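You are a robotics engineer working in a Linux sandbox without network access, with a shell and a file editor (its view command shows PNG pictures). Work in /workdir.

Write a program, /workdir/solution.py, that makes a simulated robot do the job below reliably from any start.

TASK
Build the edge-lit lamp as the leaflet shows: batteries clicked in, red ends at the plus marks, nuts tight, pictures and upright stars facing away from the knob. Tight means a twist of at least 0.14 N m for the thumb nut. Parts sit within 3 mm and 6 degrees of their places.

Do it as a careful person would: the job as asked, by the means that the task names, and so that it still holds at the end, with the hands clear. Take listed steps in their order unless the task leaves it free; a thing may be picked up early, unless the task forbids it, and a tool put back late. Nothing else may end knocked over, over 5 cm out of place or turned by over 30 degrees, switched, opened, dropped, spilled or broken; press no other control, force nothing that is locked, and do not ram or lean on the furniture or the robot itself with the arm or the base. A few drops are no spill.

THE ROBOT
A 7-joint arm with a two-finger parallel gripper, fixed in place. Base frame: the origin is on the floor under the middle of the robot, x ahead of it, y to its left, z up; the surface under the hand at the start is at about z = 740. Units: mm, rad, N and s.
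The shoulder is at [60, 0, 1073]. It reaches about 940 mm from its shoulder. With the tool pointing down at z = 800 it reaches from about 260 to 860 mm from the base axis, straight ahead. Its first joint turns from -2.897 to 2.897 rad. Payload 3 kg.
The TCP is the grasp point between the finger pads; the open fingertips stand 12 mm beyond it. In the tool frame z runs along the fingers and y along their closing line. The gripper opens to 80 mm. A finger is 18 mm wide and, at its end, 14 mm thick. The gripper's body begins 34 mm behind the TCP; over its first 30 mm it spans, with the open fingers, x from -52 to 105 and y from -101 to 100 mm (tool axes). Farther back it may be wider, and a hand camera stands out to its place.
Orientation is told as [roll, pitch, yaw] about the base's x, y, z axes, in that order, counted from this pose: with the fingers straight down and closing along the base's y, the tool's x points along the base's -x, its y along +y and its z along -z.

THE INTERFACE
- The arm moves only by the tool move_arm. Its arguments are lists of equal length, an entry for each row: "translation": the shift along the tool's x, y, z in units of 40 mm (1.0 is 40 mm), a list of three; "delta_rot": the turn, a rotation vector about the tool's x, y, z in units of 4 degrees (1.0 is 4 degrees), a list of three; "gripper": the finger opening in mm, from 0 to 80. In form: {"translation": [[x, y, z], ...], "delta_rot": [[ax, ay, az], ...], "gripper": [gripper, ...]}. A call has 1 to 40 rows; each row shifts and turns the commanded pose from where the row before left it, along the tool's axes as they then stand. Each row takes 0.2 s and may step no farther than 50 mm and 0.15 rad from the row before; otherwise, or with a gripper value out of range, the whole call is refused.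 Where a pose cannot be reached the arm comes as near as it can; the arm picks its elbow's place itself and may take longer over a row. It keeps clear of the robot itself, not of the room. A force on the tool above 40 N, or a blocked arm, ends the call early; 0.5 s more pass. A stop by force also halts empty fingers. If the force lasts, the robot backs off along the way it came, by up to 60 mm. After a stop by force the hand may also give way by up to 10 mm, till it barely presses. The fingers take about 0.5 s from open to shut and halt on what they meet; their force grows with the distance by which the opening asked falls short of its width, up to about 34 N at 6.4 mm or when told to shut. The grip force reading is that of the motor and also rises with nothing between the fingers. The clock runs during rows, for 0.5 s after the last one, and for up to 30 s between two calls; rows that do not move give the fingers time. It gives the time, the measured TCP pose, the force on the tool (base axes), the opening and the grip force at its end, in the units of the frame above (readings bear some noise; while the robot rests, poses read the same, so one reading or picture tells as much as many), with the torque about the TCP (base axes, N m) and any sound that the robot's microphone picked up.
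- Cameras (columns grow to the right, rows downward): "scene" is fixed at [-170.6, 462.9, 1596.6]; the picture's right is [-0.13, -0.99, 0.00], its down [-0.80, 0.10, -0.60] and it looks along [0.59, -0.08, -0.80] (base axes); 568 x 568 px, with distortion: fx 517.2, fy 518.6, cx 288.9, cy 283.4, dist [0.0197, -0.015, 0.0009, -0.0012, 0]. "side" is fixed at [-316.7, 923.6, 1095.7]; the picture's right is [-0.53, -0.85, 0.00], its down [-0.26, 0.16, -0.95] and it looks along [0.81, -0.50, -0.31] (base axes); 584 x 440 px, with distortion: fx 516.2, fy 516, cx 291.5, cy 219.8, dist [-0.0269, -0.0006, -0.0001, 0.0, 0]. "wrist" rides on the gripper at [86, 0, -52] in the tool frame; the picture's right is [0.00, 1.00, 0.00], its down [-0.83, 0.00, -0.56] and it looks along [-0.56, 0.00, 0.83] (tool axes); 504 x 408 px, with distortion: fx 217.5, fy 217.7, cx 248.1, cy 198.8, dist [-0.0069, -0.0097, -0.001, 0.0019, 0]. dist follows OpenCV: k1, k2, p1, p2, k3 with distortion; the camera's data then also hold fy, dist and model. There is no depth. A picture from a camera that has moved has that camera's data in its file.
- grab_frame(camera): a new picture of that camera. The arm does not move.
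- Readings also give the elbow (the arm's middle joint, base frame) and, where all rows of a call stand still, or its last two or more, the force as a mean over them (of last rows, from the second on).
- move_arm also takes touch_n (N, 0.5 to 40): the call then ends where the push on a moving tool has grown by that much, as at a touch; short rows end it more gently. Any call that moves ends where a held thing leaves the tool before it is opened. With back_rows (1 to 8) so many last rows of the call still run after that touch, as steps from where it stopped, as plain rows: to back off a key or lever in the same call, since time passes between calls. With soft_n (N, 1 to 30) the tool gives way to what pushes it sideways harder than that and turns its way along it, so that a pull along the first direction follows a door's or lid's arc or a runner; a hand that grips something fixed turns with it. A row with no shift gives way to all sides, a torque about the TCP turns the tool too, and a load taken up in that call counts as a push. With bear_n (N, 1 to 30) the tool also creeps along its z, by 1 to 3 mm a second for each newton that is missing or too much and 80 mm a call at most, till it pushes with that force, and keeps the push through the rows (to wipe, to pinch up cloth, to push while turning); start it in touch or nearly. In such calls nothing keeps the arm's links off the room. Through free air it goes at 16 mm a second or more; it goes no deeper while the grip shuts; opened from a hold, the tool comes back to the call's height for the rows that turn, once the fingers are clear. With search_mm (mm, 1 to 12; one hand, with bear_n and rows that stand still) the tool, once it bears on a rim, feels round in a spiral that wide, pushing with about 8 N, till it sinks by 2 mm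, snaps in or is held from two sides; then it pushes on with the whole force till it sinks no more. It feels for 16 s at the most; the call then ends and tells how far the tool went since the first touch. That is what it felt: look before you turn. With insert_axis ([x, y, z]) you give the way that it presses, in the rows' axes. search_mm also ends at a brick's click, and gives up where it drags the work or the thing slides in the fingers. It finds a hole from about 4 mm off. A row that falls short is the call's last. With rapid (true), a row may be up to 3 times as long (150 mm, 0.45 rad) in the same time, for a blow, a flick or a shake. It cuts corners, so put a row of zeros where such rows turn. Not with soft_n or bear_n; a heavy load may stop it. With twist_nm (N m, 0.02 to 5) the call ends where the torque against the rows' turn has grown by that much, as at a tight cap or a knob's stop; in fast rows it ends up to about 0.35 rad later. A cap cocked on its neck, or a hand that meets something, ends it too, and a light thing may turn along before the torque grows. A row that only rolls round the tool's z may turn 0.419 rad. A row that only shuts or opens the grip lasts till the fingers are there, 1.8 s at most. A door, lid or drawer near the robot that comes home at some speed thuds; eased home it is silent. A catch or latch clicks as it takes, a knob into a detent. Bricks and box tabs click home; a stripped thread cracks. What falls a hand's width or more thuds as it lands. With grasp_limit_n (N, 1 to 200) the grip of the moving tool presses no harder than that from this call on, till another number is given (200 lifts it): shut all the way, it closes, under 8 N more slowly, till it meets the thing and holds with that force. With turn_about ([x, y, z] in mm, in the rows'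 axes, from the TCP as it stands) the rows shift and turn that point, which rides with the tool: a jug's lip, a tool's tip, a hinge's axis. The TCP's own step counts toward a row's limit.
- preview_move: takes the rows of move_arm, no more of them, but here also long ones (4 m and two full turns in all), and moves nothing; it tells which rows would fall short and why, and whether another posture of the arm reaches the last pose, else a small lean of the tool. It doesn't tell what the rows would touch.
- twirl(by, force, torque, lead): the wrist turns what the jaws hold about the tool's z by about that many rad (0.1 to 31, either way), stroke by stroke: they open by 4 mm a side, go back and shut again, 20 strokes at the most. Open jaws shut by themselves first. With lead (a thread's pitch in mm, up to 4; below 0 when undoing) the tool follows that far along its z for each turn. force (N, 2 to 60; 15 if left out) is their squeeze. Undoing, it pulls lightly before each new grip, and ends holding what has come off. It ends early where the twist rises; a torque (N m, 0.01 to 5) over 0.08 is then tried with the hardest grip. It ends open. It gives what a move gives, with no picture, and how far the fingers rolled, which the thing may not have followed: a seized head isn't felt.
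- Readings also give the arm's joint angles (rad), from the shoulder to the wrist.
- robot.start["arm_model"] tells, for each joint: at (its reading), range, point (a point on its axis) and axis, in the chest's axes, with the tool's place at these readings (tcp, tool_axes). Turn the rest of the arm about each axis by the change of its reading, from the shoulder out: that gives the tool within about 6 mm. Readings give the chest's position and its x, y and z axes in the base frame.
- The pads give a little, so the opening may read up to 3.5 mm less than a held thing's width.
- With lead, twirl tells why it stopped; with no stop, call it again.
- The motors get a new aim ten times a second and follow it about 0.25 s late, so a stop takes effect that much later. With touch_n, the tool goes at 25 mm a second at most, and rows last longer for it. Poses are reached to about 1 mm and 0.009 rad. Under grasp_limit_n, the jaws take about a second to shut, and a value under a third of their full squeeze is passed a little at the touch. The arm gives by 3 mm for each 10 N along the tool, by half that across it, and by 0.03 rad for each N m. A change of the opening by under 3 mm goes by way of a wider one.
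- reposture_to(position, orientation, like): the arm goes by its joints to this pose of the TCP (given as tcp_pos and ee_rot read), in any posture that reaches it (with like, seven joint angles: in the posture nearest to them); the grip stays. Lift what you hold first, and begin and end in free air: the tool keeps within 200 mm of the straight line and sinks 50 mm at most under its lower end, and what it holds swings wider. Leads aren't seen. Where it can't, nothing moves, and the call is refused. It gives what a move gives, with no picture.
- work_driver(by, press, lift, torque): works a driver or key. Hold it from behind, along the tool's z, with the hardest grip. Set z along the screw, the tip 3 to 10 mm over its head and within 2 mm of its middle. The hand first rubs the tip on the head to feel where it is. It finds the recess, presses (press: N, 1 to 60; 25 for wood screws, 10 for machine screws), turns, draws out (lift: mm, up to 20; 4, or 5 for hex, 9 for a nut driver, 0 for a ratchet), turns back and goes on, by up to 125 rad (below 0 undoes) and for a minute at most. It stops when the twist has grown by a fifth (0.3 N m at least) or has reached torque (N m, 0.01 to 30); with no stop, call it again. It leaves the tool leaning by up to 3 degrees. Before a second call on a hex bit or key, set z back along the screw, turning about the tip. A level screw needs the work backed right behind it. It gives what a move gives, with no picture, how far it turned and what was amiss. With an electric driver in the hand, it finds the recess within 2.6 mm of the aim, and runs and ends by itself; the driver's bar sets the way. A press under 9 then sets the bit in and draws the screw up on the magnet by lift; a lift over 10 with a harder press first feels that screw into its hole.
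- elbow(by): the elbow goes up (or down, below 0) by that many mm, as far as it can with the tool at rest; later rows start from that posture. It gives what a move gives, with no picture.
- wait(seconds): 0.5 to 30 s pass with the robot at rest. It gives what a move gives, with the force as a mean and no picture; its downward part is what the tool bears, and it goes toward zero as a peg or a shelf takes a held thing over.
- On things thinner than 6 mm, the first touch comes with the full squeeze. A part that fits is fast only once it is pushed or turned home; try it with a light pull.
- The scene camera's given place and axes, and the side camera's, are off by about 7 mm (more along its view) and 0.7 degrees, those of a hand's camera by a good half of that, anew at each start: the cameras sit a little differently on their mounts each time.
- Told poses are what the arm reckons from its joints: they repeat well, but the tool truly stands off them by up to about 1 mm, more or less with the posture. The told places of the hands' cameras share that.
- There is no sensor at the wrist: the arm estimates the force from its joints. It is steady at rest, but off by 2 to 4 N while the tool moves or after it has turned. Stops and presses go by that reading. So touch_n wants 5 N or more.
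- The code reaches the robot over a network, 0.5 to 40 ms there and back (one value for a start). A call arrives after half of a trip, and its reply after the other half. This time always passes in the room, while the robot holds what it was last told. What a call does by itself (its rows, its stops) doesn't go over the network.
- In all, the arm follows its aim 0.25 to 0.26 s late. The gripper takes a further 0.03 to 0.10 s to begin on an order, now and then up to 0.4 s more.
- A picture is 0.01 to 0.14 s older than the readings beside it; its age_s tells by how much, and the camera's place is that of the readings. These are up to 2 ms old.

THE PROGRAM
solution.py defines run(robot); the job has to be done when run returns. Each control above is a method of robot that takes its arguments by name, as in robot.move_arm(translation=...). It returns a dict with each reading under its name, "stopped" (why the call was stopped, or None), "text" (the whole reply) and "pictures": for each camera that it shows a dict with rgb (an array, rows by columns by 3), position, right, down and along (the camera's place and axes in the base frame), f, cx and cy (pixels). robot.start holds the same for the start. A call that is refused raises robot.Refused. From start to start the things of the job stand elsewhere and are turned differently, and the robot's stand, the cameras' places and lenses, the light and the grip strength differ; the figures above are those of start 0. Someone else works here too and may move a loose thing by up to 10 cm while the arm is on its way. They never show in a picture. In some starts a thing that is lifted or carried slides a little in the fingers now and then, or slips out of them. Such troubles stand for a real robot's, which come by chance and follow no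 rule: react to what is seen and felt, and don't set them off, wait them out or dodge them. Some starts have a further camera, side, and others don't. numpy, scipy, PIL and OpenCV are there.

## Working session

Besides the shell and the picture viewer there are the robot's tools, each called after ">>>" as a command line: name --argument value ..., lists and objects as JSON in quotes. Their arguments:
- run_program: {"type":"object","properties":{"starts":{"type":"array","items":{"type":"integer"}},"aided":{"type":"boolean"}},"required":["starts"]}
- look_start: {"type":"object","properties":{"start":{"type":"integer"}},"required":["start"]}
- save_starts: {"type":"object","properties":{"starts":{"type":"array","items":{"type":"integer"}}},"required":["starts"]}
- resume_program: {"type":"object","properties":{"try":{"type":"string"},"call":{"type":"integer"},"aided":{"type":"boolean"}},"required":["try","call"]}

Start 0 reads:
t: 0.0
tcp_pos: [469.2, 223.9, 1027.1]
ee_rot: [0.0, 0.002, 0.0]
contact_force: [0.0, 0.0, 0.0]
wrist_torque: [0.0, 0.0, 0.0]
finger_gap: 79.9
grasp_force: 0.0
joint angles: [0.501, -0.188, 0.0, 2.403, 0.0, 0.929, 0.501]
elbow: [78.9, 11.0, 1399.1]
chest position: [-0.1, 0.1, 1073.0]
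chest axes: [[1.0, 0.0, 0.0], [0.0, 1.0, 0.0], [0.0, 0.0, 1.0]]
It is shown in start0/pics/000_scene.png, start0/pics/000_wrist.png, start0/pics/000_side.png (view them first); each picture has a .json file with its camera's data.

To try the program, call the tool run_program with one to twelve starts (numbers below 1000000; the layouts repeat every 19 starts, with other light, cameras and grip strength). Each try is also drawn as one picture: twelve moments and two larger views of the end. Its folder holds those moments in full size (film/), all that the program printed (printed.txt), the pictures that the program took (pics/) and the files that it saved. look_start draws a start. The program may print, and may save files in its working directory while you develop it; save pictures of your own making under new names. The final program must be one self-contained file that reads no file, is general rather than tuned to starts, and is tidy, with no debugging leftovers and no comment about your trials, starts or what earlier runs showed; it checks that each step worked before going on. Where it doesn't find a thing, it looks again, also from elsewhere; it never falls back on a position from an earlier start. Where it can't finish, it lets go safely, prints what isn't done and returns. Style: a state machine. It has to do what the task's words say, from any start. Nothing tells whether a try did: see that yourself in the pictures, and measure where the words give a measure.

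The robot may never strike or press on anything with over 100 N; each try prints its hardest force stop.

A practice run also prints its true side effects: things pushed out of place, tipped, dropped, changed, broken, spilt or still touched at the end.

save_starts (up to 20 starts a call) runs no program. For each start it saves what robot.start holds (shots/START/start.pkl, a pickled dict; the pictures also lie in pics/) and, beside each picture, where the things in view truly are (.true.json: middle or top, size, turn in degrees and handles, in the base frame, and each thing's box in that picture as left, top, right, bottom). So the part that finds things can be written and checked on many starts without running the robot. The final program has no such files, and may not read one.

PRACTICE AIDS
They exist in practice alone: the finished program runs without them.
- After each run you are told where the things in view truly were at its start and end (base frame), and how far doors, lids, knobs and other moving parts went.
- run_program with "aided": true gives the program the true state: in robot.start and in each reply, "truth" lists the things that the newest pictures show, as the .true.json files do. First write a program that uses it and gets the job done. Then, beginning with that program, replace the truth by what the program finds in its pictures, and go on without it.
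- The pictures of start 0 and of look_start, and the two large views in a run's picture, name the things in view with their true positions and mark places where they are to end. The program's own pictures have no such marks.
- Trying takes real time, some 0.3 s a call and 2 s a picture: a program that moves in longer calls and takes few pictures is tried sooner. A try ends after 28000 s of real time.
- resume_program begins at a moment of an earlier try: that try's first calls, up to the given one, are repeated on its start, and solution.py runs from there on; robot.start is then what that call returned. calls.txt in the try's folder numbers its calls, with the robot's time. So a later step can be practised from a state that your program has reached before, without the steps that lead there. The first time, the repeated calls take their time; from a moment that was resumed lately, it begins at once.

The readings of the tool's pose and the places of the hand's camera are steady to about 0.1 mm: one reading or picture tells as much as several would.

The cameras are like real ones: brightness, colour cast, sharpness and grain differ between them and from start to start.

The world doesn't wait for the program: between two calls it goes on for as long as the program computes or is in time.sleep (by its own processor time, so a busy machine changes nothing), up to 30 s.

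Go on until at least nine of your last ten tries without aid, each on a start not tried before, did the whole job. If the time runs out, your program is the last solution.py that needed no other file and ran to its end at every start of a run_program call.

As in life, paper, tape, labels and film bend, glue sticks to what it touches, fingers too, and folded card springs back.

```bash
cd /workdir; ls -laR . | head -50; for f in start0/pics/*.json; do echo $f; cat $f; echo; done; nproc; free -g; python3 -c "import cv2, scipy, numpy; print(cv2.__version__, scipy.__version__, numpy.__version__)"; pip list 2>/dev/null
```

```text
.:
total 16
drwxr-xr-x  4 agent agent 4096 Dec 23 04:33 .
drwxr-xr-x 22 root  root  4096 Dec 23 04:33 ..
drwxr-xr-x  2 agent agent 4096 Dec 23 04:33 pics
drwxr-xr-x  3 agent agent 4096 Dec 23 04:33 start0

./pics:
total 8
drwxr-xr-x 2 agent agent 4096 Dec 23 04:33 .
drwxr-xr-x 4 agent agent 4096 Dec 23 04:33 ..

./start0:
total 12
drwxr-xr-x 3 agent agent 4096 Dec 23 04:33 .
drwxr-xr-x 4 agent agent 4096 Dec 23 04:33 ..
drwxr-xr-x 2 agent agent 4096 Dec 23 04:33 pics

./start0/pics:
total 1116
drwxr-xr-x 2 agent agent   4096 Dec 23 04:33 .
drwxr-xr-x 3 agent agent   4096 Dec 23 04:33 ..
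-rw-r--r-- 1 agent agent    275 Jan  1  1970 000_scene.json
-rw-r--r-- 1 agent agent 490146 Jan  1  1970 000_scene.png
-rw-r--r-- 1 agent agent    274 Jan  1  1970 000_side.json
-rw-r--r-- 1 agent agent 331100 Jan  1  1970 000_side.png
-rw-r--r-- 1 agent agent    273 Jan  1  1970 000_wrist.json
-rw-r--r-- 1 agent agent 294992 Jan  1  1970 000_wrist.png
start0/pics/000_scene.json
{"position": [-170.6, 462.9, 1596.6], "right": [-0.1289, -0.9917, 0.0], "down": [-0.796, 0.1035, -0.5964], "along": [0.5914, -0.0769, -0.8027], "f": 517.2, "cx": 288.9, "cy": 283.4, "fy": 518.6, "dist": [0.0197, -0.015, 0.0009, -0.0012, 0], "model": "radial", "age_s": 0.122}
start0/pics/000_side.json
{"position": [-316.7, 923.6, 1095.7], "right": [-0.5259, -0.8505, 0.0], "down": [-0.2611, 0.1615, -0.9517], "along": [0.8095, -0.5005, -0.307], "f": 516.2, "cx": 291.5, "cy": 219.8, "fy": 516.0, "dist": [-0.0269, -0.0006, -0.0001, 0.0, 0], "model": "radial", "age_s": 0.123}
start0/pics/000_wrist.json
{"position": [381.8, 224.4, 1079.2], "right": [0.0016, 1.0, 0.0006], "down": [0.8283, -0.0016, 0.5603], "along": [0.5603, -0.0004, -0.8283], "f": 217.5, "cx": 248.1, "cy": 198.8, "fy": 217.7, "dist": [-0.0069, -0.0097, -0.001, 0.0019, 0], "model": "radial", "age_s": 0.125}
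2
               total        used        free      shared  buff/cache   available
Mem:               3           0           3           0           0           3
Swap:              0           0           0
4.12.0 1.16.1 2.3.5
```

View /workdir/start0/pics/000_scene.png

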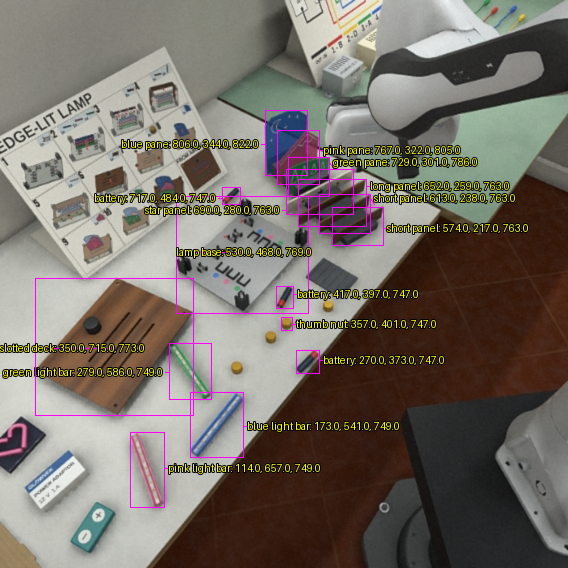

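View /workdir/start0/pics/000_wrist.png

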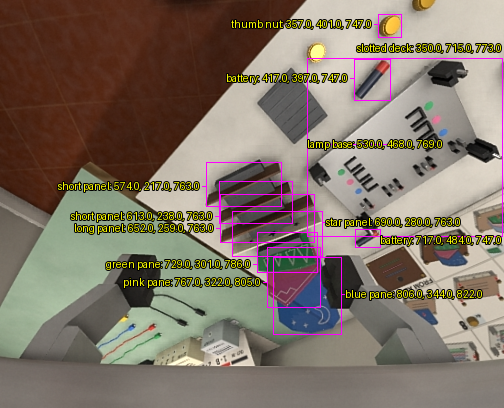

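View /workdir/start0/pics/000_side.png

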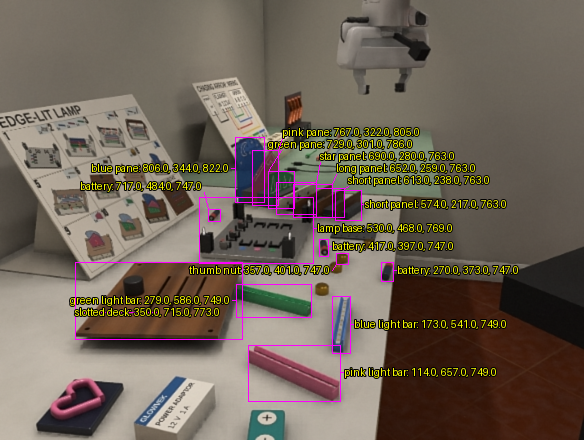

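>>> save_starts --starts '[0,1,2,3,4,5,6,7,8,9,10,11,12,13,14,15,16,17,18]'

```text
shots/0: start.pkl, pics/000_scene.true.json, pics/000_wrist.true.json, pics/000_side.true.json
shots/1: start.pkl, pics/000_scene.true.json, pics/000_wrist.true.json, pics/000_side.true.json
shots/2: start.pkl, pics/000_scene.true.json, pics/000_wrist.true.json, pics/000_side.true.json
shots/3: start.pkl, pics/000_scene.true.json, pics/000_wrist.true.json, pics/000_side.true.json
shots/4: start.pkl, pics/000_scene.true.json, pics/000_wrist.true.json, pics/000_side.true.json
shots/5: start.pkl, pics/000_scene.true.json, pics/000_wrist.true.json, pics/000_side.true.json
shots/6: start.pkl, pics/000_scene.true.json, pics/000_wrist.true.json, pics/000_side.true.json
shots/7: start.pkl, pics/000_scene.true.json, pics/000_wrist.true.json, pics/000_side.true.json
shots/8: start.pkl, pics/000_scene.true.json, pics/000_wrist.true.json, pics/000_side.true.json
shots/9: start.pkl, pics/000_scene.true.json, pics/000_wrist.true.json, pics/000_side.true.json
shots/10: start.pkl, pics/000_scene.true.json, pics/000_wrist.true.json, pics/000_side.true.json
shots/11: start.pkl, pics/000_scene.true.json, pics/000_wrist.true.json, pics/000_side.true.json
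shots/12: start.pkl, pics/000_scene.true.json, pics/000_wrist.true.json, pics/000_side.true.json
shots/13: start.pkl, pics/000_scene.true.json, pics/000_wrist.true.json, pics/000_side.true.json
shots/14: start.pkl, pics/000_scene.true.json, pics/000_wrist.true.json, pics/000_side.true.json
shots/15: start.pkl, pics/000_scene.true.json, pics/000_wrist.true.json, pics/000_side.true.json
shots/16: start.pkl, pics/000_scene.true.json, pics/000_wrist.true.json, pics/000_side.true.json
shots/17: start.pkl, pics/000_scene.true.json, pics/000_wrist.true.json, pics/000_side.true.json
shots/18: start.pkl, pics/000_scene.true.json, pics/000_wrist.true.json, pics/000_side.true.json
```

```bash
cd /workdir; ls shots/0 shots/0/pics; python3 -c "
import json,pickle
d=json.load(open('shots/0/pics/000_scene.true.json'))
print(type(d))
for t in (d if isinstance(d,list) else d.items()): print(t)
s=pickle.load(open('shots/0/start.pkl','rb'))
for k,v in s.items():
    if k!='pictures': print(k,v)
print({k:(v if k!='rgb' else v.shape) for k,v in s['pictures']['wrist'].items()})
"; which gcc g++ cc; python3 --version; python3 -c "import numba" ; python3 -c "import matplotlib"; python3 -c "import mujoco"
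```

```text
shots/0:
pics
start.pkl

shots/0/pics:
000_scene.json
000_scene.png
000_scene.true.json
000_side.json
000_side.png
000_side.true.json
000_wrist.json
000_wrist.png
000_wrist.true.json
<class 'dict'>
('time_s', 0.0)
('things', [{'name': 'lamp base', 'centre': [530.0, 468.0, 769.0], 'size': [220.0, 170.0, 58.0], 'yaw': -43.0, 'tilt': 0, 'foot_top_z': [740.0, 798.0], 'box': [176, 196, 308, 313]}, {'name': 'green light bar', 'centre': [279.0, 586.0, 749.0], 'size': [120.0, 14.0, 18.0], 'yaw': -151.0, 'tilt': 0, 'foot_top_z': [740.0, 758.0], 'box': [169, 343, 211, 399]}, {'name': 'pink light bar', 'centre': [114.0, 657.0, 749.0], 'size': [120.0, 14.0, 18.0], 'yaw': 20.0, 'tilt': 0, 'foot_top_z': [740.0, 758.0], 'box': [130, 432, 164, 507]}, {'name': 'blue light bar', 'centre': [173.0, 541.0, 749.0], 'size': [120.0, 14.0, 18.0], 'yaw': -42.0, 'tilt': 0, 'foot_top_z': [740.0, 758.0], 'box': [190, 392, 243, 457]}, {'name': 'short panel', 'centre': [574.0, 217.0, 763.0], 'size': [141.0, 4.0, 33.0], 'yaw': -61.0, 'tilt': 0, 'foot_top_z': [746.0, 779.0], 'box': [332, 207, 383, 245]}, {'name': 'short panel', 'centre': [613.0, 238.0, 763.0], 'size': [141.0, 4.0, 33.0], 'yaw': -61.0, 'tilt': 0, 'foot_top_z': [746.0, 779.0], 'box': [319, 194, 370, 233]}, {'name': 'long panel', 'centre': [652.0, 259.0, 763.0], 'size': [191.0, 4.0, 33.0], 'yaw': -61.0, 'tilt': 0, 'foot_top_z': [746.0, 779.0], 'box': [298, 179, 366, 226]}, {'name': 'star panel', 'centre': [690.0, 280.0, 763.0], 'size': [191.0, 4.0, 33.0], 'yaw': -61.0, 'tilt': 0, 'foot_top_z': [746.0, 779.0], 'box': [286, 169, 353, 214]}, {'name': 'green pane', 'centre': [729.0, 301.0, 786.0], 'size': [116.0, 4.0, 80.0], 'yaw': -61.0, 'tilt': 0, 'foot_top_z': [746.0, 826.0], 'box': [288, 157, 329, 196]}, {'name': 'pink pane',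 'centre': [767.0, 322.0, 805.0], 'size': [116.0, 4.0, 118.0], 'yaw': -61.0, 'tilt': 0, 'foot_top_z': [746.0, 864.0], 'box': [277, 130, 319, 184]}, {'name': 'blue pane', 'centre': [806.0, 344.0, 822.0], 'size': [116.0, 4.0, 152.0], 'yaw': -61.0, 'tilt': 0, 'foot_top_z': [746.0, 898.0], 'box': [265, 110, 307, 175]}, {'name': 'slotted deck', 'centre': [350.0, 715.0, 773.0], 'size': [228.0, 178.0, 27.0], 'yaw': -34.0, 'tilt': 0, 'foot_top_z': [760.0, 787.0], 'box': [35, 278, 193, 415]}, {'name': 'battery', 'centre': [417.0, 397.0, 747.0], 'size': [48.0, 14.0, 14.0], 'yaw': 148.0, 'tilt': 0, 'foot_top_z': [740.0, 754.0], 'box': [276, 286, 293, 308]}, {'name': 'battery', 'centre': [270.0, 373.0, 747.0], 'size': [48.0, 14.0, 14.0], 'yaw': -49.0, 'tilt': 0, 'foot_top_z': [740.0, 754.0], 'box': [296, 350, 319, 373]}, {'name': 'battery', 'centre': [717.0, 484.0, 747.0], 'size': [48.0, 14.0, 14.0], 'yaw': 140.0, 'tilt': 0, 'foot_top_z': [740.0, 754.0], 'box': [222, 187, 240, 204]}, {'name': 'thumb nut', 'centre': [357.0, 401.0, 747.0], 'size': [21.0, 21.0, 14.0], 'yaw': 145.0, 'tilt': 0, 'foot_top_z': [740.0, 754.0], 'box': [281, 317, 292, 330]}])
stopped None
text t: 0.0
tcp_pos: [469.2, 223.9, 1027.1]
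ee_rot: [0.0, 0.002, 0.0]
contact_force: [0.0, 0.0, 0.0]
wrist_torque: [0.0, 0.0, 0.0]
finger_gap: 79.9
grasp_force: 0.0
joint angles: [0.501, -0.188, 0.0, 2.403, 0.0, 0.929, 0.501]
elbow: [78.9, 11.0, 1399.1]
chest position: [-0.1, 0.1, 1073.0]
chest axes: [[1.0, 0.0, 0.0], [0.0, 1.0, 0.0], [0.0, 0.0, 1.0]]
t 0.0
tcp_pos [469.2, 223.9, 1027.1]
ee_rot [0.0, 0.002, 0.0]
contact_force [0.0, 0.0, 0.0]
wrist_torque [0.0, 0.0, 0.0]
finger_gap 79.9
grasp_force 0.0
joint angles [0.501, -0.188, 0.0, 2.403, 0.0, 0.929, 0.501]
elbow [78.9, 11.0, 1399.1]
chest position [-0.1, 0.1, 1073.0]
chest axes [[1.0, 0.0, 0.0], [0.0, 1.0, 0.0], [0.0, 0.0, 1.0]]
arm_model {'at': [0.50091, -0.18762, -0.00017, 2.40245, 0.0, 0.92799, 0.50073], 'range': [[-2.86234, 2.86234], [-1.72788, 1.72788], [-2.86234, 2.86234], [0.10472, 3.03687], [-2.86234, 2.86234], [-0.57596, 3.12414], [-3.64774, 2.07694]], 'point': [[60.0, 0.0, 0.0], [60.0, 0.0, 0.0], [8.3, -28.3, 310.5], [79.4, 10.6, 325.8], [392.2, 181.8, 161.3], [392.2, 181.8, 161.3], [469.3, 224.0, 54.1]], 'axis': [[0.0, 0.0, 1.0], [-0.4803, 0.8771, 0.0], [-0.1636, -0.0896, 0.9825], [-0.4801, 0.8772, 0.0], [0.7015, 0.3839, -0.6004], [-0.4801, 0.8772, 0.0], [-0.001, -0.0006, -1.0]], 'slides': [False, False, False, False, False, False, False], 'tcp': [469.2, 223.9, -45.9], 'tool_axes': [[-1.0, -0.0001, 0.001], [-0.0001, 1.0, -0.0006], [-0.001, -0.0006, -1.0]]}
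{'position': array([ 381.8,  224.4, 1079.2]), 'right': array([1.6e-03, 1.0e+00, 6.0e-04]), 'down': array([ 0.8283, -0.0016,  0.5603]), 'along': array([ 5.603e-01, -4.000e-04, -8.283e-01]), 'f': 217.5, 'cx': 248.1, 'cy': 198.8, 'fy': 217.7, 'dist': array([-0.0069, -0.0097, -0.001 ,  0.0019,  0.    ]), 'model': 'radial', 'age_s': 0.125, 'rgb': (408, 504, 3)}
Python 3.13.15which: no gcc in (/usr/local/sbin:/usr/local/bin:/usr/sbin:/usr/bin:/sbin:/bin)
which: no g++ in (/usr/local/sbin:/usr/local/bin:/usr/sbin:/usr/bin:/sbin:/bin)
which: no cc in (/usr/local/sbin:/usr/local/bin:/usr/sbin:/usr/bin:/sbin:/bin)
Traceback (most recent call last):
  File "<string>", line 1, in <module>
    import numba
ModuleNotFoundError: No module named 'numba'
Traceback (most recent call last):
  File "<string>", line 1, in <module>
    import matplotlib
ModuleNotFoundError: No module named 'matplotlib'
```

>>> look_start --start 1

```text
t: 0.0
tcp_pos: [429.9, 88.3, 1084.3]
ee_rot: [0.0, 0.0, 0.002]
contact_force: [0.0, 0.0, 0.0]
wrist_torque: [0.0, 0.0, 0.0]
finger_gap: 79.9
grasp_force: 0.0
joint angles: [0.213, -0.531, 0.019, 2.559, 0.01, 1.114, 0.223]
elbow: [-27.1, -17.0, 1387.1]
chest position: [0.0, -0.0, 1073.1]
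chest axes: [[1.0, 0.0, 0.0], [0.0, 1.0, 0.0], [0.0, 0.0, 1.0]]
pictures: runs/002_start1/pics/000_scene.png, runs/002_start1/pics/000_wrist.png, runs/002_start1/pics/000_side.png
```

```bash
cd /workdir; python3 -c "
import json,pickle,cv2,numpy as np
d=json.load(open('shots/0/pics/000_scene.true.json'))
print(d.keys())
ims=[]
for i in range(19):
    s=pickle.load(open(f'shots/{i}/start.pkl','rb'))
    im=s['pictures']['scene']['rgb']
    print(i,s['tcp_pos'],s['ee_rot'],{k:v['rgb'].shape[:2] for k,v in s['pictures'].items()}, round(s['pictures']['scene']['f']), round(s['pictures']['wrist']['f']), s['pictures']['scene']['position'], s['chest position'])
    im=cv2.resize(im,(480,480),interpolation=cv2.INTER_AREA).copy(); cv2.putText(im,str(i),(5,25),0,1,(255,255,0),2); ims.append(im)
ims.append(ims[0]*0)
for k,r in enumerate([ims[:12],ims[12:]]):
    cv2.imwrite(f'pics/m{k}.png',np.vstack([np.hstack(r[i:i+4]) for i in range(0,len(r),4)])[:,:,::-1])
"
```

```text
dict_keys(['time_s', 'things'])
0 [469.2, 223.9, 1027.1] [0.0, 0.002, 0.0] {'scene': (568, 568), 'wrist': (408, 504), 'side': (440, 584)} 517 218 [-170.6  462.9 1596.6] [-0.1, 0.1, 1073.0]
1 [429.9, 88.3, 1084.3] [0.0, 0.0, 0.002] {'scene': (568, 568), 'wrist': (408, 504), 'side': (440, 584)} 724 218 [-490.8  663.6 1629.7] [0.0, -0.0, 1073.1]
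2 [129.6, 464.8, 1082.0] [0.0, 0.0, -0.002] {'scene': (568, 568), 'wrist': (408, 504), 'side': (440, 584)} 539 218 [-186.8  791.  1521.2] [0.0, 0.1, 1072.8]
3 [72.9, 555.0, 1015.0] [0.0, 0.0, -0.002] {'scene': (568, 568), 'wrist': (408, 504), 'side': (440, 584)} 702 218 [ 515.6 -260.8 1860.4] [-0.1, 0.1, 1072.9]
4 [457.7, 102.4, 999.8] [0.0, 0.0, 0.0] {'scene': (568, 568), 'wrist': (408, 504), 'side': (440, 584)} 571 218 [-322.2  642.1 1494.4] [0.1, 0.0, 1073.0]
5 [370.7, 419.4, 1013.7] [0.0, 0.0, 0.0] {'scene': (568, 568), 'wrist': (408, 504), 'side': (440, 584)} 576 218 [ 596.9 -340.2 1385.4] [-0.1, 0.1, 1072.9]
6 [233.8, 327.3, 1054.5] [0.002, 0.002, 0.0] {'scene': (568, 568), 'wrist': (408, 504), 'side': (440, 584)} 734 218 [ 984.4  296.5 1817.3] [-0.1, -0.0, 1072.8]
7 [366.0, 318.7, 1077.1] [0.0, 0.0, 0.0] {'scene': (568, 568), 'wrist': (408, 504), 'side': (440, 584)} 541 218 [  -2.7  827.6 1613.9] [0.1, -0.1, 1073.1]
8 [148.2, 498.1, 1070.8] [0.0, 0.0, 0.0] {'scene': (568, 568), 'wrist': (408, 504), 'side': (440, 584)} 766 218 [ 665.5 -264.3 1873.2] [0.1, 0.1, 1073.1]
9 [478.0, -10.2, 1049.1] [0.0, 0.0, -0.002] {'scene': (568, 568), 'wrist': (408, 504), 'side': (440, 584)} 752 218 [-464.2  799.4 1703.9] [0.0, -0.1, 1073.2]
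10 [322.7, 401.4, 1009.8] [0.0, 0.0, 0.0] {'scene': (568, 568), 'wrist': (408, 504), 'side': (440, 584)} 595 218 [ 671.3  -14.7 1644.1] [-0.1, 0.0, 1072.9]
11 [432.7, 168.9, 1054.0] [0.0, 0.0, 0.0] {'scene': (568, 568), 'wrist': (408, 504), 'side': (440, 584)} 766 218 [-596.9  794.9 1552.8] [-0.1, 0.1, 1073.1]
12 [413.5, 356.9, 1064.7] [0.0, 0.0, 0.0] {'scene': (568, 568), 'wrist': (408, 504), 'side': (440, 584)} 766 218 [ 610.5 -493.2 1823.8] [0.1, 0.0, 1073.0]
13 [77.2, 446.3, 1013.3] [-0.002, -0.002, 0.003] {'scene': (568, 568), 'wrist': (408, 504), 'side': (440, 584)} 612 218 [-227.5  728.1 1489.1] [0.2, 0.0, 1073.1]
14 [406.6, 173.1, 1014.8] [0.0, -0.002, -0.001] {'scene': (568, 568), 'wrist': (408, 504), 'side': (440, 584)} 614 218 [ 716.5  -15.1 1558.2] [0.2, 0.0, 1073.1]
15 [246.2, 422.1, 1040.5] [0.0, 0.0, 0.002] {'scene': (568, 568), 'wrist': (408, 504), 'side': (440, 584)} 766 218 [-487.  1009.2 1664.2] [-0.0, 0.0, 1073.0]
16 [325.8, 393.4, 1087.8] [0.0, 0.0, 0.0] {'scene': (568, 568), 'wrist': (408, 504), 'side': (440, 584)} 493 218 [-303.  481. 1471.] [0.0, 0.2, 1073.0]
17 [437.5, 131.8, 1052.6] [0.0, 0.0, 0.0] {'scene': (568, 568), 'wrist': (408, 504), 'side': (440, 584)} 576 218 [-131.5  508.8 1502.8] [0.1, 0.0, 1073.0]
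18 [319.1, 424.1, 1005.8] [0.0, 0.0, 0.0] {'scene': (568, 568), 'wrist': (408, 504), 'side': (440, 584)} 600 218 [ 435.4 -201.7 1442.7] [0.1, 0.0, 1073.0]
```

View /workdir/pics/m0.png

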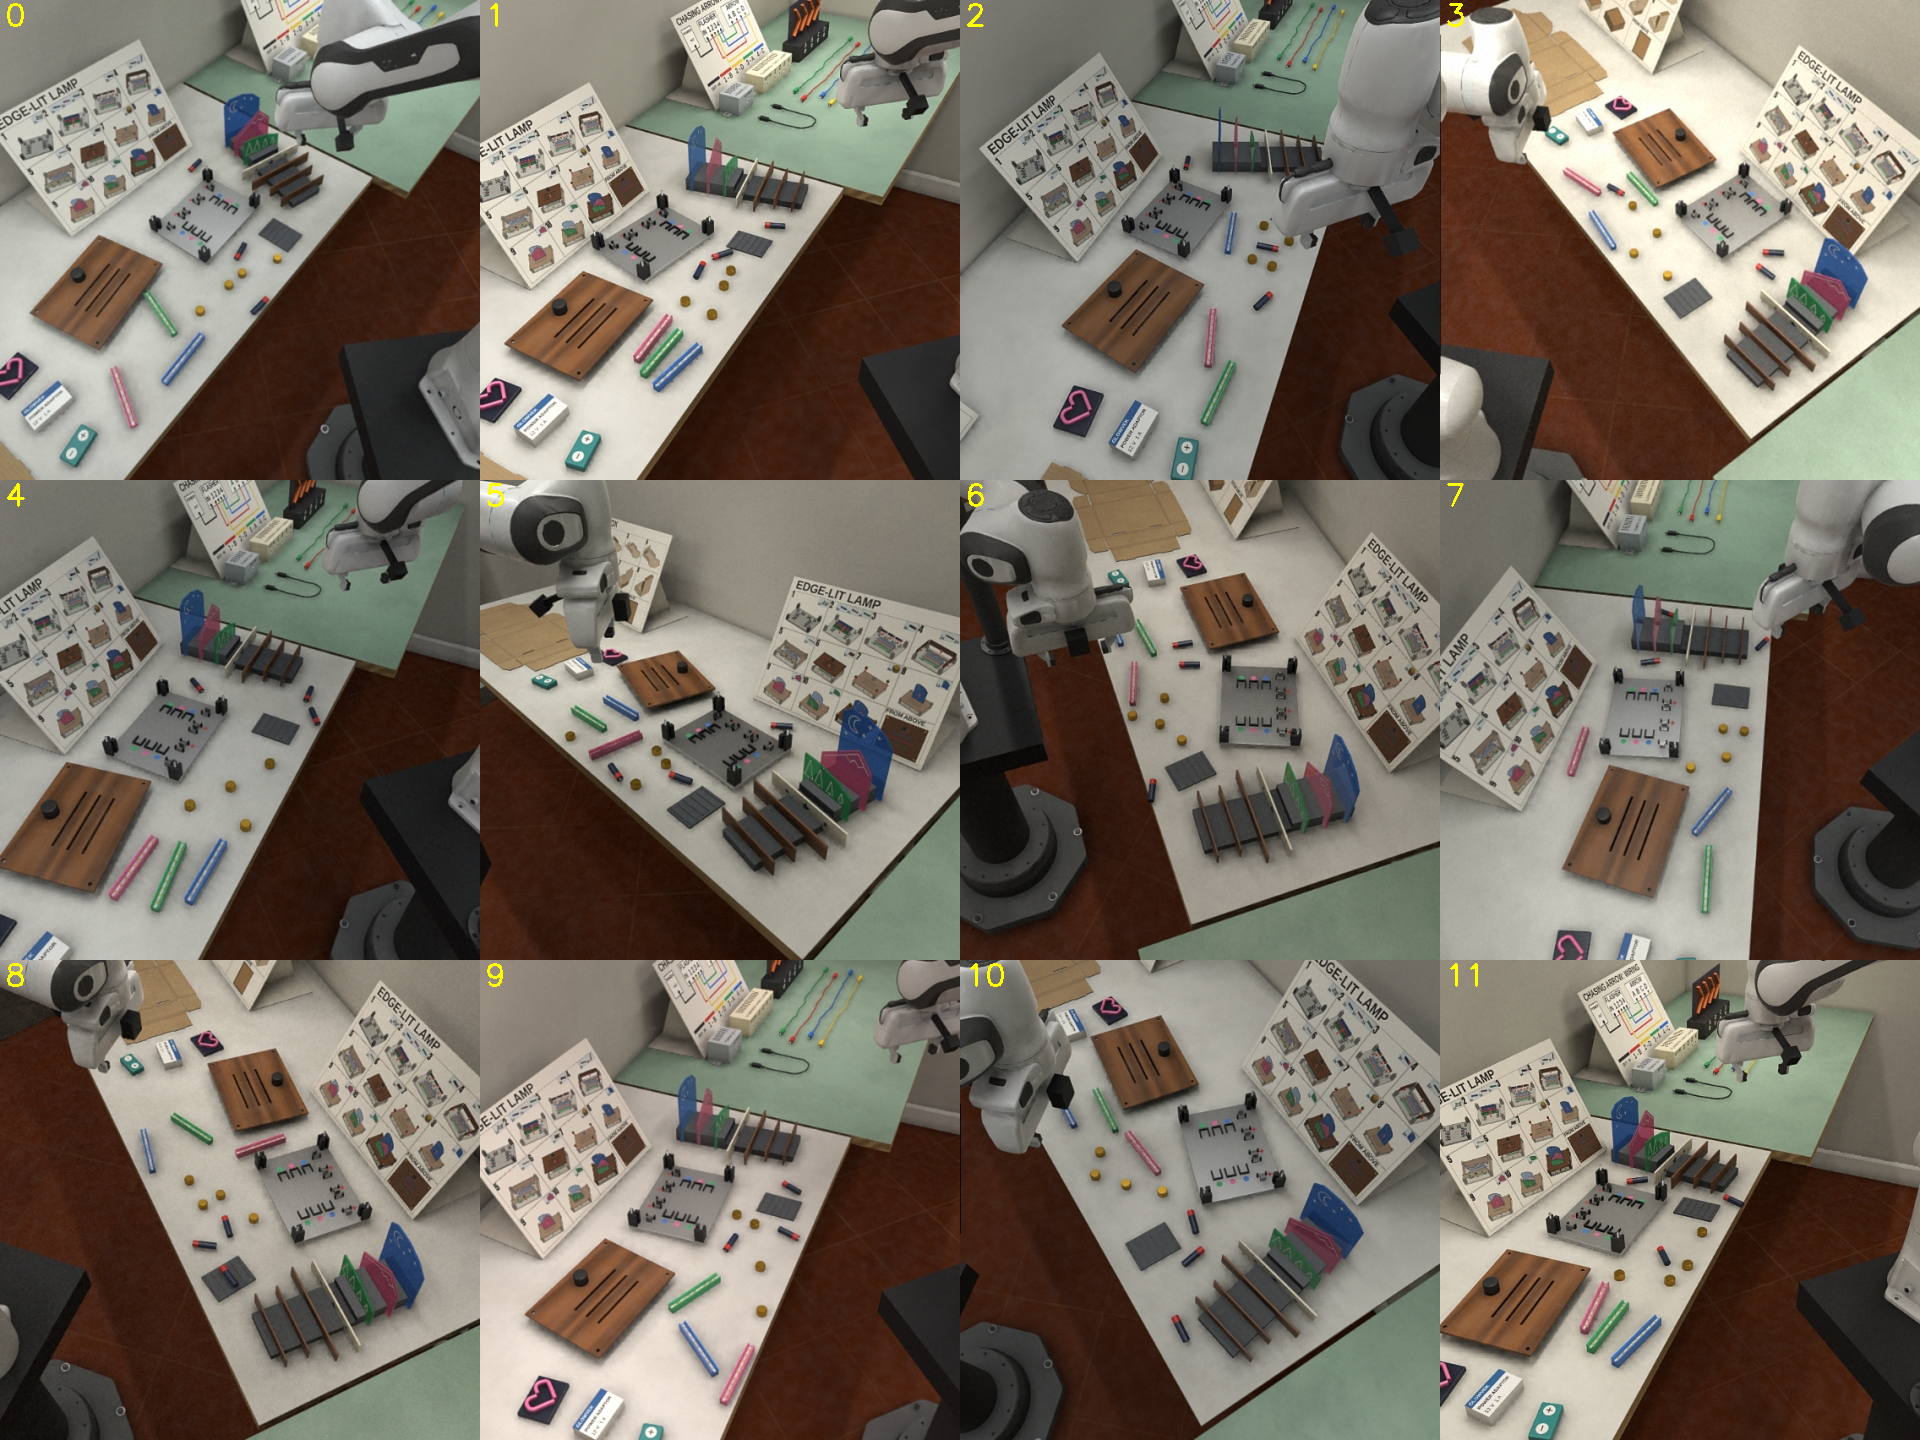

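```bash
cd /workdir; cat > tr.py <<'E'
import json,glob,numpy as np
def truth(i):
    out=[]
    for f in sorted(glob.glob(f'/workdir/shots/{i}/pics/*.true.json')):
        for t in json.load(open(f))['things']:
            if not any(o['name']==t['name'] and o.get('centre')==t.get('centre') for o in out): out.append(t)
    return out
E
python3 -c "
from tr import *
names=set()
for i in range(19):
    T=truth(i)
    names|={t['name'] for t in T}
    b=[t for t in T if t['name']=='lamp base'][0]
    g=lambda n:' '.join('%d,%d,%d@%d%s'%(*t['centre'][:2],t['foot_top_z'][0],t['yaw'],'' if t['tilt']==0 else 't%d'%t['tilt']) for t in T if t['name']==n)
    print(i,'B',g('lamp base'),'D',g('slotted deck'),'sp',g('star panel'),'bp',g('blue pane'),'| bat',g('battery'),'| bars',g('green light bar'),g('pink light bar'),g('blue light bar'))
print(names)
"
```

```text
0 B 530,468,740@-43 D 350,715,760@-34 sp 690,280,746@-61 bp 806,344,746@-61 | bat 417,397,740@148 270,373,740@-49 717,484,740@140 | bars 279,586,740@-151 114,657,740@20 173,541,740@-42
1 B 606,522,740@-58 D 383,706,760@-45 sp 751,253,746@-33 bp 824,363,746@-33 | bat 479,447,740@-33 581,238,740@68 515,385,740@100t178 | bars 273,570,740@-47 313,579,740@138 232,549,740@-55
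2 B 558,546,740@-53 D 342,720,760@-55 sp 667,249,746@-23 bp 719,370,746@-23 | bat 740,455,740@150 260,476,740@-66 385,399,740@-128 | bars 119,637,740@132 225,608,740@-28 457,456,740@-32
3 B 495,646,740@47 D 294,829,760@-49 sp 650,361,746@-40 bp 735,462,746@-40 | bat 199,677,740@-27 584,490,740@145 598,546,740@-175 | bars 264,688,740@136 111,689,740@150 196,549,740@-50
4 B 409,551,740@137 D 232,752,760@-34 sp 614,320,746@-42 bp 703,418,746@-42 | bat 540,456,740@-167 428,217,740@140 356,236,740@173 | bars 86,622,740@-35 120,673,740@-45 74,562,740@-45
5 B 580,474,740@-45 D 420,730,760@-61 sp 726,275,746@-55 bp 833,351,746@-55 | bat 493,366,740@154 704,538,740@174 361,384,740@-56 | bars 264,566,740@-41 347,469,740@38 329,609,740@139
6 B 216,688,740@-22 D -79,723,760@0 sp 477,611,746@-3 bp 484,743,746@-3 | bat 352,403,737@158t27 -15,584,740@-96 53,579,740@-108 | bars -63,504,740@6 69,440,740@-17 -120,442,740@-178
7 B 561,531,740@141 D 349,705,760@-53 sp 696,299,746@-43 bp 786,395,746@-43 | bat 575,156,740@-76 822,293,740@-153 696,428,740@-118 | bars 184,641,740@139 568,702,740@135 282,552,740@-75
8 B 528,546,740@-49 D 324,782,760@-53 sp 646,298,746@-48 bp 744,387,746@-48 | bat 365,345,740@-168 437,292,744@144t7 392,402,740@124 | bars 222,622,740@-20 388,627,740@-137 155,529,740@-56
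9 B 549,487,740@-41 D 352,724,760@-55 sp 718,280,746@-40 bp 803,381,746@-40 | bat 393,439,740@130 498,243,740@24 369,316,740@-150 | bars 295,557,740@-72 100,552,740@133 175,596,740@-171
10 B 590,570,740@-63 D 350,756,760@-53 sp 730,311,746@-34 bp 805,419,746@-34 | bat 555,394,740@117 572,324,740@56 583,189,740@131 | bars 305,610,740@-51 415,523,740@139 213,599,740@132
11 B 503,480,740@-48 D 307,716,760@-42 sp 641,271,746@-51 bp 743,354,746@-51 | bat 448,208,737@26t117 331,425,740@-5 612,376,740@78 | bars 190,586,740@-49 244,593,740@-36 138,552,740@-58
12 B 541,509,740@29 D 375,699,760@-46 sp 720,298,746@-59 bp 833,367,746@-59 | bat 606,111,740@101 273,409,740@-128 354,308,740@152 | bars 341,472,740@126 164,735,740@53 242,578,740@-140
13 B 559,559,740@124 D 352,759,760@-47 sp 741,378,746@-45 bp 834,472,746@-45 | bat 371,385,740@138 341,549,740@53 549,266,740@13 | bars 208,640,740@-38 290,652,740@-40 214,545,740@-27
14 B 556,556,740@-42 D 371,795,760@-45 sp 706,386,746@-39 bp 788,489,746@-39 | bat 695,590,740@-22 528,344,740@65 547,265,740@-84 | bars 228,667,740@-32 275,715,740@135 133,776,740@-165
15 B 557,616,740@-36 D 303,833,760@-57 sp 646,377,746@-57 bp 757,448,746@-57 | bat 420,532,740@-77 333,413,740@-14 437,294,740@-91 | bars 179,672,740@154 247,545,740@-124 159,600,740@-29
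16 B 474,580,740@-45 D 315,822,760@-38 sp 658,379,746@-30 bp 724,493,746@-30 | bat 477,365,740@67 308,564,740@-44 571,695,740@35 | bars 129,756,740@23 141,626,740@-46 295,649,740@-133
17 B 628,491,740@-147 D 387,688,760@-41 sp 774,303,746@-32 bp 845,414,746@-32 | bat 428,442,740@89 548,351,739@-49t15 579,214,740@112 | bars 252,562,740@-59 309,581,740@-38 327,478,740@-136
18 B 575,587,740@-58 D 340,801,760@-45 sp 671,344,746@-46 bp 766,436,746@-46 | bat 429,389,739@-42t9 415,487,740@135 253,536,740@141 | bars 209,690,740@-152 274,621,740@-178 453,710,740@45
{'blue pane', 'blue light bar', 'green pane', 'star panel', 'short panel', 'thumb nut', 'green light bar', 'long panel', 'pink pane', 'battery', 'pink light bar', 'lamp base', 'slotted deck'}
```

```bash
mkdir -p /workdir/dev && cd /workdir && cat > dev/lib0.py <<'E'
import math, pickle, json
import numpy as np, cv2
from scipy.spatial.transform import Rotation as Rot
R0 = np.diag([-1.0, 1.0, -1.0])
def rot_of(rpy): return Rot.from_euler('xyz', rpy).as_matrix() @ R0
def rpy_of(R): return Rot.from_matrix(R @ R0).as_euler('xyz')
def down(yaw, pitch=0.0, roll=0.0): return rot_of([roll, pitch, yaw])
class Arm:
    def __init__(s, robot):
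        s.r = robot; s.take(robot.start); s.grip = 80.0; s.n = 0
        s.cp, s.cR = s.p.copy(), s.R.copy()
    def take(s, o):
        s.o = o; s.p = np.array(o['tcp_pos'], float); s.R = rot_of(o['ee_rot']); s.gap = o['finger_gap']
        s.F = np.array(o['contact_force']); s.q = np.array(o['joint angles']); return o
    def rows(s, p0, Ra, p, R, step=45.0, astep=0.14):
        rv = Rot.from_matrix(Ra.T @ R).as_rotvec(); d = np.asarray(p, float) - p0
        n = max(1, math.ceil(np.linalg.norm(d) / step), math.ceil(np.linalg.norm(rv) / astep))
        T, A = [], []
        for i in range(n):
            Ri = Ra @ Rot.from_rotvec(rv * i / n).as_matrix()
            T.append((Ri.T @ d / n / 40).tolist()); A.append((rv / n / math.radians(4)).tolist())
        return T, A
    def go(s, p=None, R=None, grip=None, step=45.0, hold=0, **kw):
        p = s.p if p is None else np.array(p, float); R = s.R if R is None else R
        if grip is not None: s.grip = grip
        T, A = s.rows(s.p, s.R, p, R, step)
        T += [[0, 0, 0]] * hold; A += [[0, 0, 0]] * hold
        for i in range(0, len(T), 40):
            s.take(s.r.move_arm(translation=T[i:i+40], delta_rot=A[i:i+40], gripper=[s.grip] * len(T[i:i+40]), **kw))
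            if s.o['stopped']: break
        return s.o
    def show(s, tag=''):
        o = s.o
        print(tag, 't', o['t'], o['tcp_pos'], o['ee_rot'], 'F', o['contact_force'], 'T', o['wrist_torque'], 'gap', o['finger_gap'], o['grasp_force'], o['stopped'], 'q', o['joint angles'])
    def snap(s, name, cam='wrist'):
        o = s.r.grab_frame(camera=cam); pic = dict(o['pictures'][cam])
        pic['tcp'] = s.p.copy(); pic['R'] = s.R.copy(); pic['truth'] = o.get('truth'); pic['gap'] = s.gap
        pickle.dump(pic, open(name + '.pkl', 'wb')); return pic
CAM = np.array([86.0, 0, -52]); ALONG = np.array([-0.56, 0, 0.83]) / math.hypot(0.56, 0.83)
def look_pose(target, dist, yaw, pitch):
    R = down(yaw, pitch)
    return np.array(target, float) - R @ ALONG * dist - R @ CAM, R
E
cat > dev/geo.py <<'E'
import numpy as np, cv2, pickle
def load(f): return pickle.load(open(f,'rb'))
def KD(c): return np.array([[c['f'],0,c['cx']],[0,c['fy'],c['cy']],[0,0,1.]]), np.array(c['dist'],float)
def Rc(c): return np.array([c['right'],c['down'],c['along']],float)
def proj(c,P):
    P=np.asarray(P,float); sh=P.shape[:-1]; X=(P.reshape(-1,3)-c['position'])@Rc(c).T
    x=X[:,0]/X[:,2]; y=X[:,1]/X[:,2]; k1,k2,p1,p2,k3=c['dist']; r=x*x+y*y; g=1+r*(k1+r*(k2+r*k3))
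    u=x*g+2*p1*x*y+p2*(r+2*x*x); v=y*g+p1*(r+2*y*y)+2*p2*x*y
    return np.stack([u*c['f']+c['cx'],v*c['fy']+c['cy']],-1).reshape(*sh,2)
def rays(c,uv):
    K,D=KD(c); n=cv2.undistortPoints(np.asarray(uv,float).reshape(-1,1,2),K,D).reshape(-1,2)
    return np.c_[n,np.ones(len(n))]@Rc(c)
def onz(c,uv,z):
    d=rays(c,uv); return c['position']+d*((z-c['position'][2])/d[:,2])[:,None]
def plane(c,o,ex,ey,w,h,res):
    xs=(np.arange(int(w/res))+.5)*res-w/2; ys=h/2-(np.arange(int(h/res))+.5)*res
    P=np.array(o,float)+xs[None,:,None]*np.array(ex,float)+ys[:,None,None]*np.array(ey,float)
    uv=proj(c,P).astype(np.float32)
    return cv2.remap(c['rgb'],uv[...,0],uv[...,1],cv2.INTER_CUBIC)
def save(f,im): cv2.imwrite(f,np.ascontiguousarray(im[:,:,::-1]))
E
python3 -c "
import sys; sys.path.insert(0,'dev')
from geo import *
s=load('shots/0/start.pkl'); c=s['pictures']['scene']; d=s['pictures']['side']
print(onz(c,[[82,277],[227,175]],740))
def tri(a,b):
    r1=rays(c,[a])[0]; r2=rays(d,[b])[0]
    t=np.linalg.lstsq(np.c_[r1,-r2],d['position']-c['position'],rcond=None)[0]; return c['position']+t[0]*r1, d['position']+t[1]*r2
print(tri([164,48],[133,94])); print(tri([82,277],[66,280]))
"
```

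```text
[[532.3728503  804.21886826 740.        ]
 [805.91280237 488.14359935 740.        ]]
(array([ 918.90321043,  589.90229516, 1005.64649424]), array([ 919.57365195,  591.95458435, 1007.32360354]))
(array([548.45807148, 812.02882776, 720.39952687]), array([556.0103068 , 830.34465666, 733.8953877 ]))
```

```bash
cd /workdir && cat > dev/e1.py <<'E'
def run(robot):
    a = Arm(robot); a.show('start')
    o = np.array([669, 646, 740.]); ex = np.array([.654, -.756, 0]); ey = np.array([.37, .33, .87])
    yaw = math.radians(41); pit = math.radians(-27)
    p, R = look_pose(o + ey * 150, 260, yaw, pit)
    a.go([p[0], p[1], 1030], R); a.show(); a.go(p, R); a.show(); print(p); a.snap('leaf_all')
    for j, v in enumerate([225, 150, 85]):
        for i, u in enumerate([-155, -52, 52, 155]):
            p, R = look_pose(o + ey * v + ex * u, 150, yaw, pit if j < 2 else pit + 0.3)
            if j == 2: p[2] += 10
            a.go(p, R); a.show(); print(p.round(1)); a.snap(f'leaf_{j}{i}')
    a.go(a.p + [-100, -100, 100])
    B = np.array([530, 468, 745.])
    for k, (y, pt, d) in enumerate([(47, 0.59, 190), (47, 0.0, 200), (-43, 0.0, 200), (137, 0, 200)]):
        p, R = look_pose(B, d, math.radians(y), pt)
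        a.go([p[0], p[1], 980], R); a.go(p, R); a.show(); a.snap(f'base_{k}'); a.go([p[0], p[1], 980], R)
    print(a.o['text'])
E
cat dev/lib0.py dev/e1.py > solution.py
```

```text
(no output)
```

>>> run_program --starts '[0]' --aided true

```text
start 0: the program ran to its end; ended at 34 s after 44 calls; force stops 0; side effects: none; picture: runs/003_start0/film.png
truly, at the start (base frame, mm): lamp base middle [530.0, 468.0, 769.0], turned -43.0 degrees; green light bar middle [279.0, 586.0, 749.0], turned -151.0 degrees; pink light bar middle [114.0, 657.0, 749.0], turned 20.0 degrees; blue light bar middle [173.0, 541.0, 749.0], turned -42.0 degrees; short panel middle [574.0, 217.0, 763.0], turned -61.0 degrees; short panel middle [613.0, 238.0, 763.0], turned -61.0 degrees; long panel middle [652.0, 259.0, 763.0], turned -61.0 degrees; star panel middle [690.0, 280.0, 763.0], turned -61.0 degrees; green pane middle [729.0, 301.0, 786.0], turned -61.0 degrees; pink pane middle [767.0, 322.0, 805.0], turned -61.0 degrees; blue pane middle [806.0, 344.0, 822.0], turned -61.0 degrees; slotted deck middle [350.0, 715.0, 773.0], turned -34.0 degrees; battery middle [417.0, 397.0, 747.0], turned 148.0 degrees; battery middle [270.0, 373.0, 747.0], turned -49.0 degrees; battery middle [717.0, 484.0, 747.0], turned 140.0 degrees; thumb nut middle [357.0, 401.0, 747.0], turned 145.0 degrees
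truly, at the end (base frame, mm): lamp base middle [530.0, 468.0, 769.0], turned -43.0 degrees; green light bar middle [279.0, 586.0, 749.0], turned -151.0 degrees; pink light bar middle [114.0, 657.0, 749.0], turned 20.0 degrees; blue light bar middle [173.0, 541.0, 749.0], turned -42.0 degrees; short panel middle [574.0, 217.0, 763.0], turned -61.0 degrees; short panel middle [613.0, 238.0, 763.0], turned -61.0 degrees; long panel middle [652.0, 259.0, 763.0], turned -61.0 degrees; star panel middle [690.0, 280.0, 763.0], turned -61.0 degrees; green pane middle [729.0, 301.0, 786.0], turned -61.0 degrees; pink pane middle [767.0, 322.0, 805.0], turned -61.0 degrees; blue pane middle [806.0, 344.0, 822.0], turned -61.0 degrees; slotted deck middle [350.0, 715.0, 773.0], turned -34.0 degrees; battery middle [417.0, 397.0, 747.0], turned 148.0 degrees; battery middle [270.0, 373.0, 747.0], turned -49.0 degrees; battery middle [717.0, 484.0, 747.0], turned 140.0 degrees; thumb nut middle [357.0, 401.0, 747.0], turned 145.0 degrees
t 8.4 [637.4, 675.8, 990.8] [0.0, -0.477, 0.715] F [-3.8, 2.1, -0.7] T [0.1, -0.62, -0.05] gap 79.9 0.1 None q [0.862, 1.267, 0.058, 0.396, -0.147, 1.009, 0.201]
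[667.1 714.5 935.9]
 t 9.1 [643.7, 671.2, 986.3] [0.0, -0.478, 0.715] F [-2.6, 0.7, -0.7] T [0.12, -0.42, 0.06] gap 79.9 0.0 None q [0.852, 1.248, 0.058, 0.443, -0.143, 0.979, 0.192]
[735.1 635.9 935.9]
 t 9.8 [658.4, 659.0, 980.9] [0.0, -0.478, 0.715] F [-2.6, 1.9, -1.3] T [-0.01, -0.52, 0.0] gap 79.9 0.1 None q [0.827, 1.257, 0.063, 0.442, -0.138, 0.97, 0.166]
[802.5 558.  935.9]
 t 10.7 [656.7, 659.8, 979.1] [0.0, -0.477, 0.715] F [-2.9, 2.6, -0.6] T [0.03, -0.36, 0.07] gap 79.9 0.1 None q [0.831, 1.29, 0.066, 0.387, -0.141, 0.995, 0.168]
[591.3 784.5 895.6]
 t 11.4 [656.0, 659.5, 978.3] [0.0, -0.469, 0.715] F [-3.1, 2.5, -0.6] T [-0.04, -0.56, -0.02] gap 79.9 0.2 None q [0.829, 1.265, 0.063, 0.429, -0.138, 0.983, 0.168]
[658.7 706.6 895.6]
 t 12.2 [656.7, 658.9, 976.6] [0.0, -0.467, 0.715] F [-2.9, 2.6, -0.3] T [-0.09, -0.62, 0.12] gap 79.9 0.1 None q [0.827, 1.241, 0.059, 0.478, -0.134, 0.962, 0.169]
[726.7 628.  895.6]
 t 12.9 [658.2, 655.4, 974.1] [0.002, -0.457, 0.715] F [-2.4, 1.8, -1.4] T [0.13, -0.55, 0.14] gap 79.9 0.1 None q [0.824, 1.246, 0.061, 0.471, -0.129, 0.974, 0.162]
[794.1 550.1 895.6]
 t 17.7 [557.7, 510.1, 982.0] [-0.01, 0.375, 0.793] F [0.4, 0.3, -0.8] T [0.08, -0.19, 0.0] gap 79.9 0.0 None q [0.803, 1.143, -0.012, 0.438, 0.002, 1.936, 0.002]
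 t 21.7 [512.6, 449.6, 858.8] [0.004, 0.0, 0.819] F [-1.8, 2.1, -1.7] T [-0.06, -0.62, 0.14] gap 79.9 0.0 None q [0.78, 0.548, 0.002, 1.873, 0.005, 0.723, -0.042]
 t 27.1 [511.2, 485.6, 858.7] [-0.002, 0.0, -0.747] F [-3.1, -1.5, 0.9] T [-0.17, -0.12, -0.05] gap 79.9 0.0 None q [0.979, 0.62, -0.175, 1.761, 0.145, 0.775, 1.48]
 t 33.0 [524.8, 472.0, 979.2] [0.0, 0.002, -1.934] F [-4.8, -0.3, 0.8] T [-0.4, -0.07, -0.1] gap 79.9 0.0 None q [1.768, 1.518, -1.772, 1.614, 1.511, 1.768, 2.075]
t: 33.7
tcp_pos: [524.9, 472.0, 979.2]
ee_rot: [-0.002, 0.002, -1.934]
contact_force: [-4.9, -0.1, 0.8]
wrist_torque: [-0.4, -0.09, -0.11]
finger_gap: 79.9
grasp_force: 0.1
joint angles: [1.768, 1.518, -1.772, 1.614, 1.511, 1.768, 2.075]
elbow: [77.9, 324.1, 1105.9]
out of reach, approached as far as the arm can: row 1 (row 1: joint 7 at its end (1 is at the shoulder); short by 2.0 mm and 0.14 rad)
joints allow a turn about the tool's z of: [0.0, -5.76]
chest position: [-0.1, 0.1, 1073.0]
chest axes: [[1.0, 0.0, 0.0], [0.0, 1.0, 0.0], [0.0, 0.0, 1.0]]
```

```bash
cd /workdir; ls runs/003_start0 runs/003_start0/* | head -60 | tr '\n' ' '; head -c 600 runs/003_start0/calls.txt; python3 -c "
import sys; sys.path.insert(0,'dev')
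from geo import *
import glob
d='runs/003_start0/'
f=glob.glob(d+'**/leaf_00.pkl',recursive=True)[0]; d=f[:-11]
o = np.array([669, 646, 740.]); ex = np.array([.654, -.756, 0]); ey = np.array([.37, .33, .87])
c=load(d+'leaf_02.pkl')
save('pics/a.png',plane(c,o+ey*153,ex,ey,440,320,0.3))
"
```

```text
runs/003_start0/base_0.pkl runs/003_start0/base_1.pkl runs/003_start0/base_2.pkl runs/003_start0/base_3.pkl runs/003_start0/calls.txt runs/003_start0/film.png runs/003_start0/leaf_00.pkl runs/003_start0/leaf_01.pkl runs/003_start0/leaf_02.pkl runs/003_start0/leaf_03.pkl runs/003_start0/leaf_10.pkl runs/003_start0/leaf_11.pkl runs/003_start0/leaf_12.pkl runs/003_start0/leaf_13.pkl runs/003_start0/leaf_20.pkl runs/003_start0/leaf_21.pkl runs/003_start0/leaf_22.pkl runs/003_start0/leaf_23.pkl runs/003_start0/leaf_all.pkl runs/003_start0/printed.txt runs/003_start0/solution.py  runs/003_start0: base_0.pkl base_1.pkl base_2.pkl base_3.pkl calls.txt film film.png leaf_00.pkl leaf_01.pkl leaf_02.pkl leaf_03.pkl leaf_10.pkl leaf_11.pkl leaf_12.pkl leaf_13.pkl leaf_20.pkl leaf_21.pkl leaf_22.pkl leaf_23.pkl leaf_all.pkl pics printed.txt solution.py  runs/003_start0/film: 00_0s.png 01_6s.png 02_6s.png 03_11s.png 04_17s.png 05_17s.png 06_23s.png 07_23s.png 08_28s.png 09_34s.png 10_34s.png 11_34s.png 1 2.5 s move_arm
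2 3.4 s move_arm
3 3.4 s grab_frame
4 4.8 s move_arm
5 4.8 s grab_frame
6 5.5 s move_arm
7 5.5 s grab_frame
8 6.2 s move_arm
9 6.2 s grab_frame
10 7.0 s move_arm
11 7.0 s grab_frame
12 7.7 s move_arm
13 7.7 s grab_frame
14 8.4 s move_arm
15 8.4 s grab_frame
16 9.1 s move_arm
17 9.1 s grab_frame
18 9.8 s move_arm
19 9.8 s grab_frame
20 10.7 s move_arm
21 10.7 s grab_frame
22 11.4 s move_arm
23 11.5 s grab_frame
24 12.2 s move_arm
25 12.2 s grab_frame
26 12.9 s move_arm
27 12.9 s grab_frame
28 14.7 s move_arm
29 17.0 s move_arm
30 17.7 s move_arm
31 17.7 s grab_frame
32 18.5 s m
```

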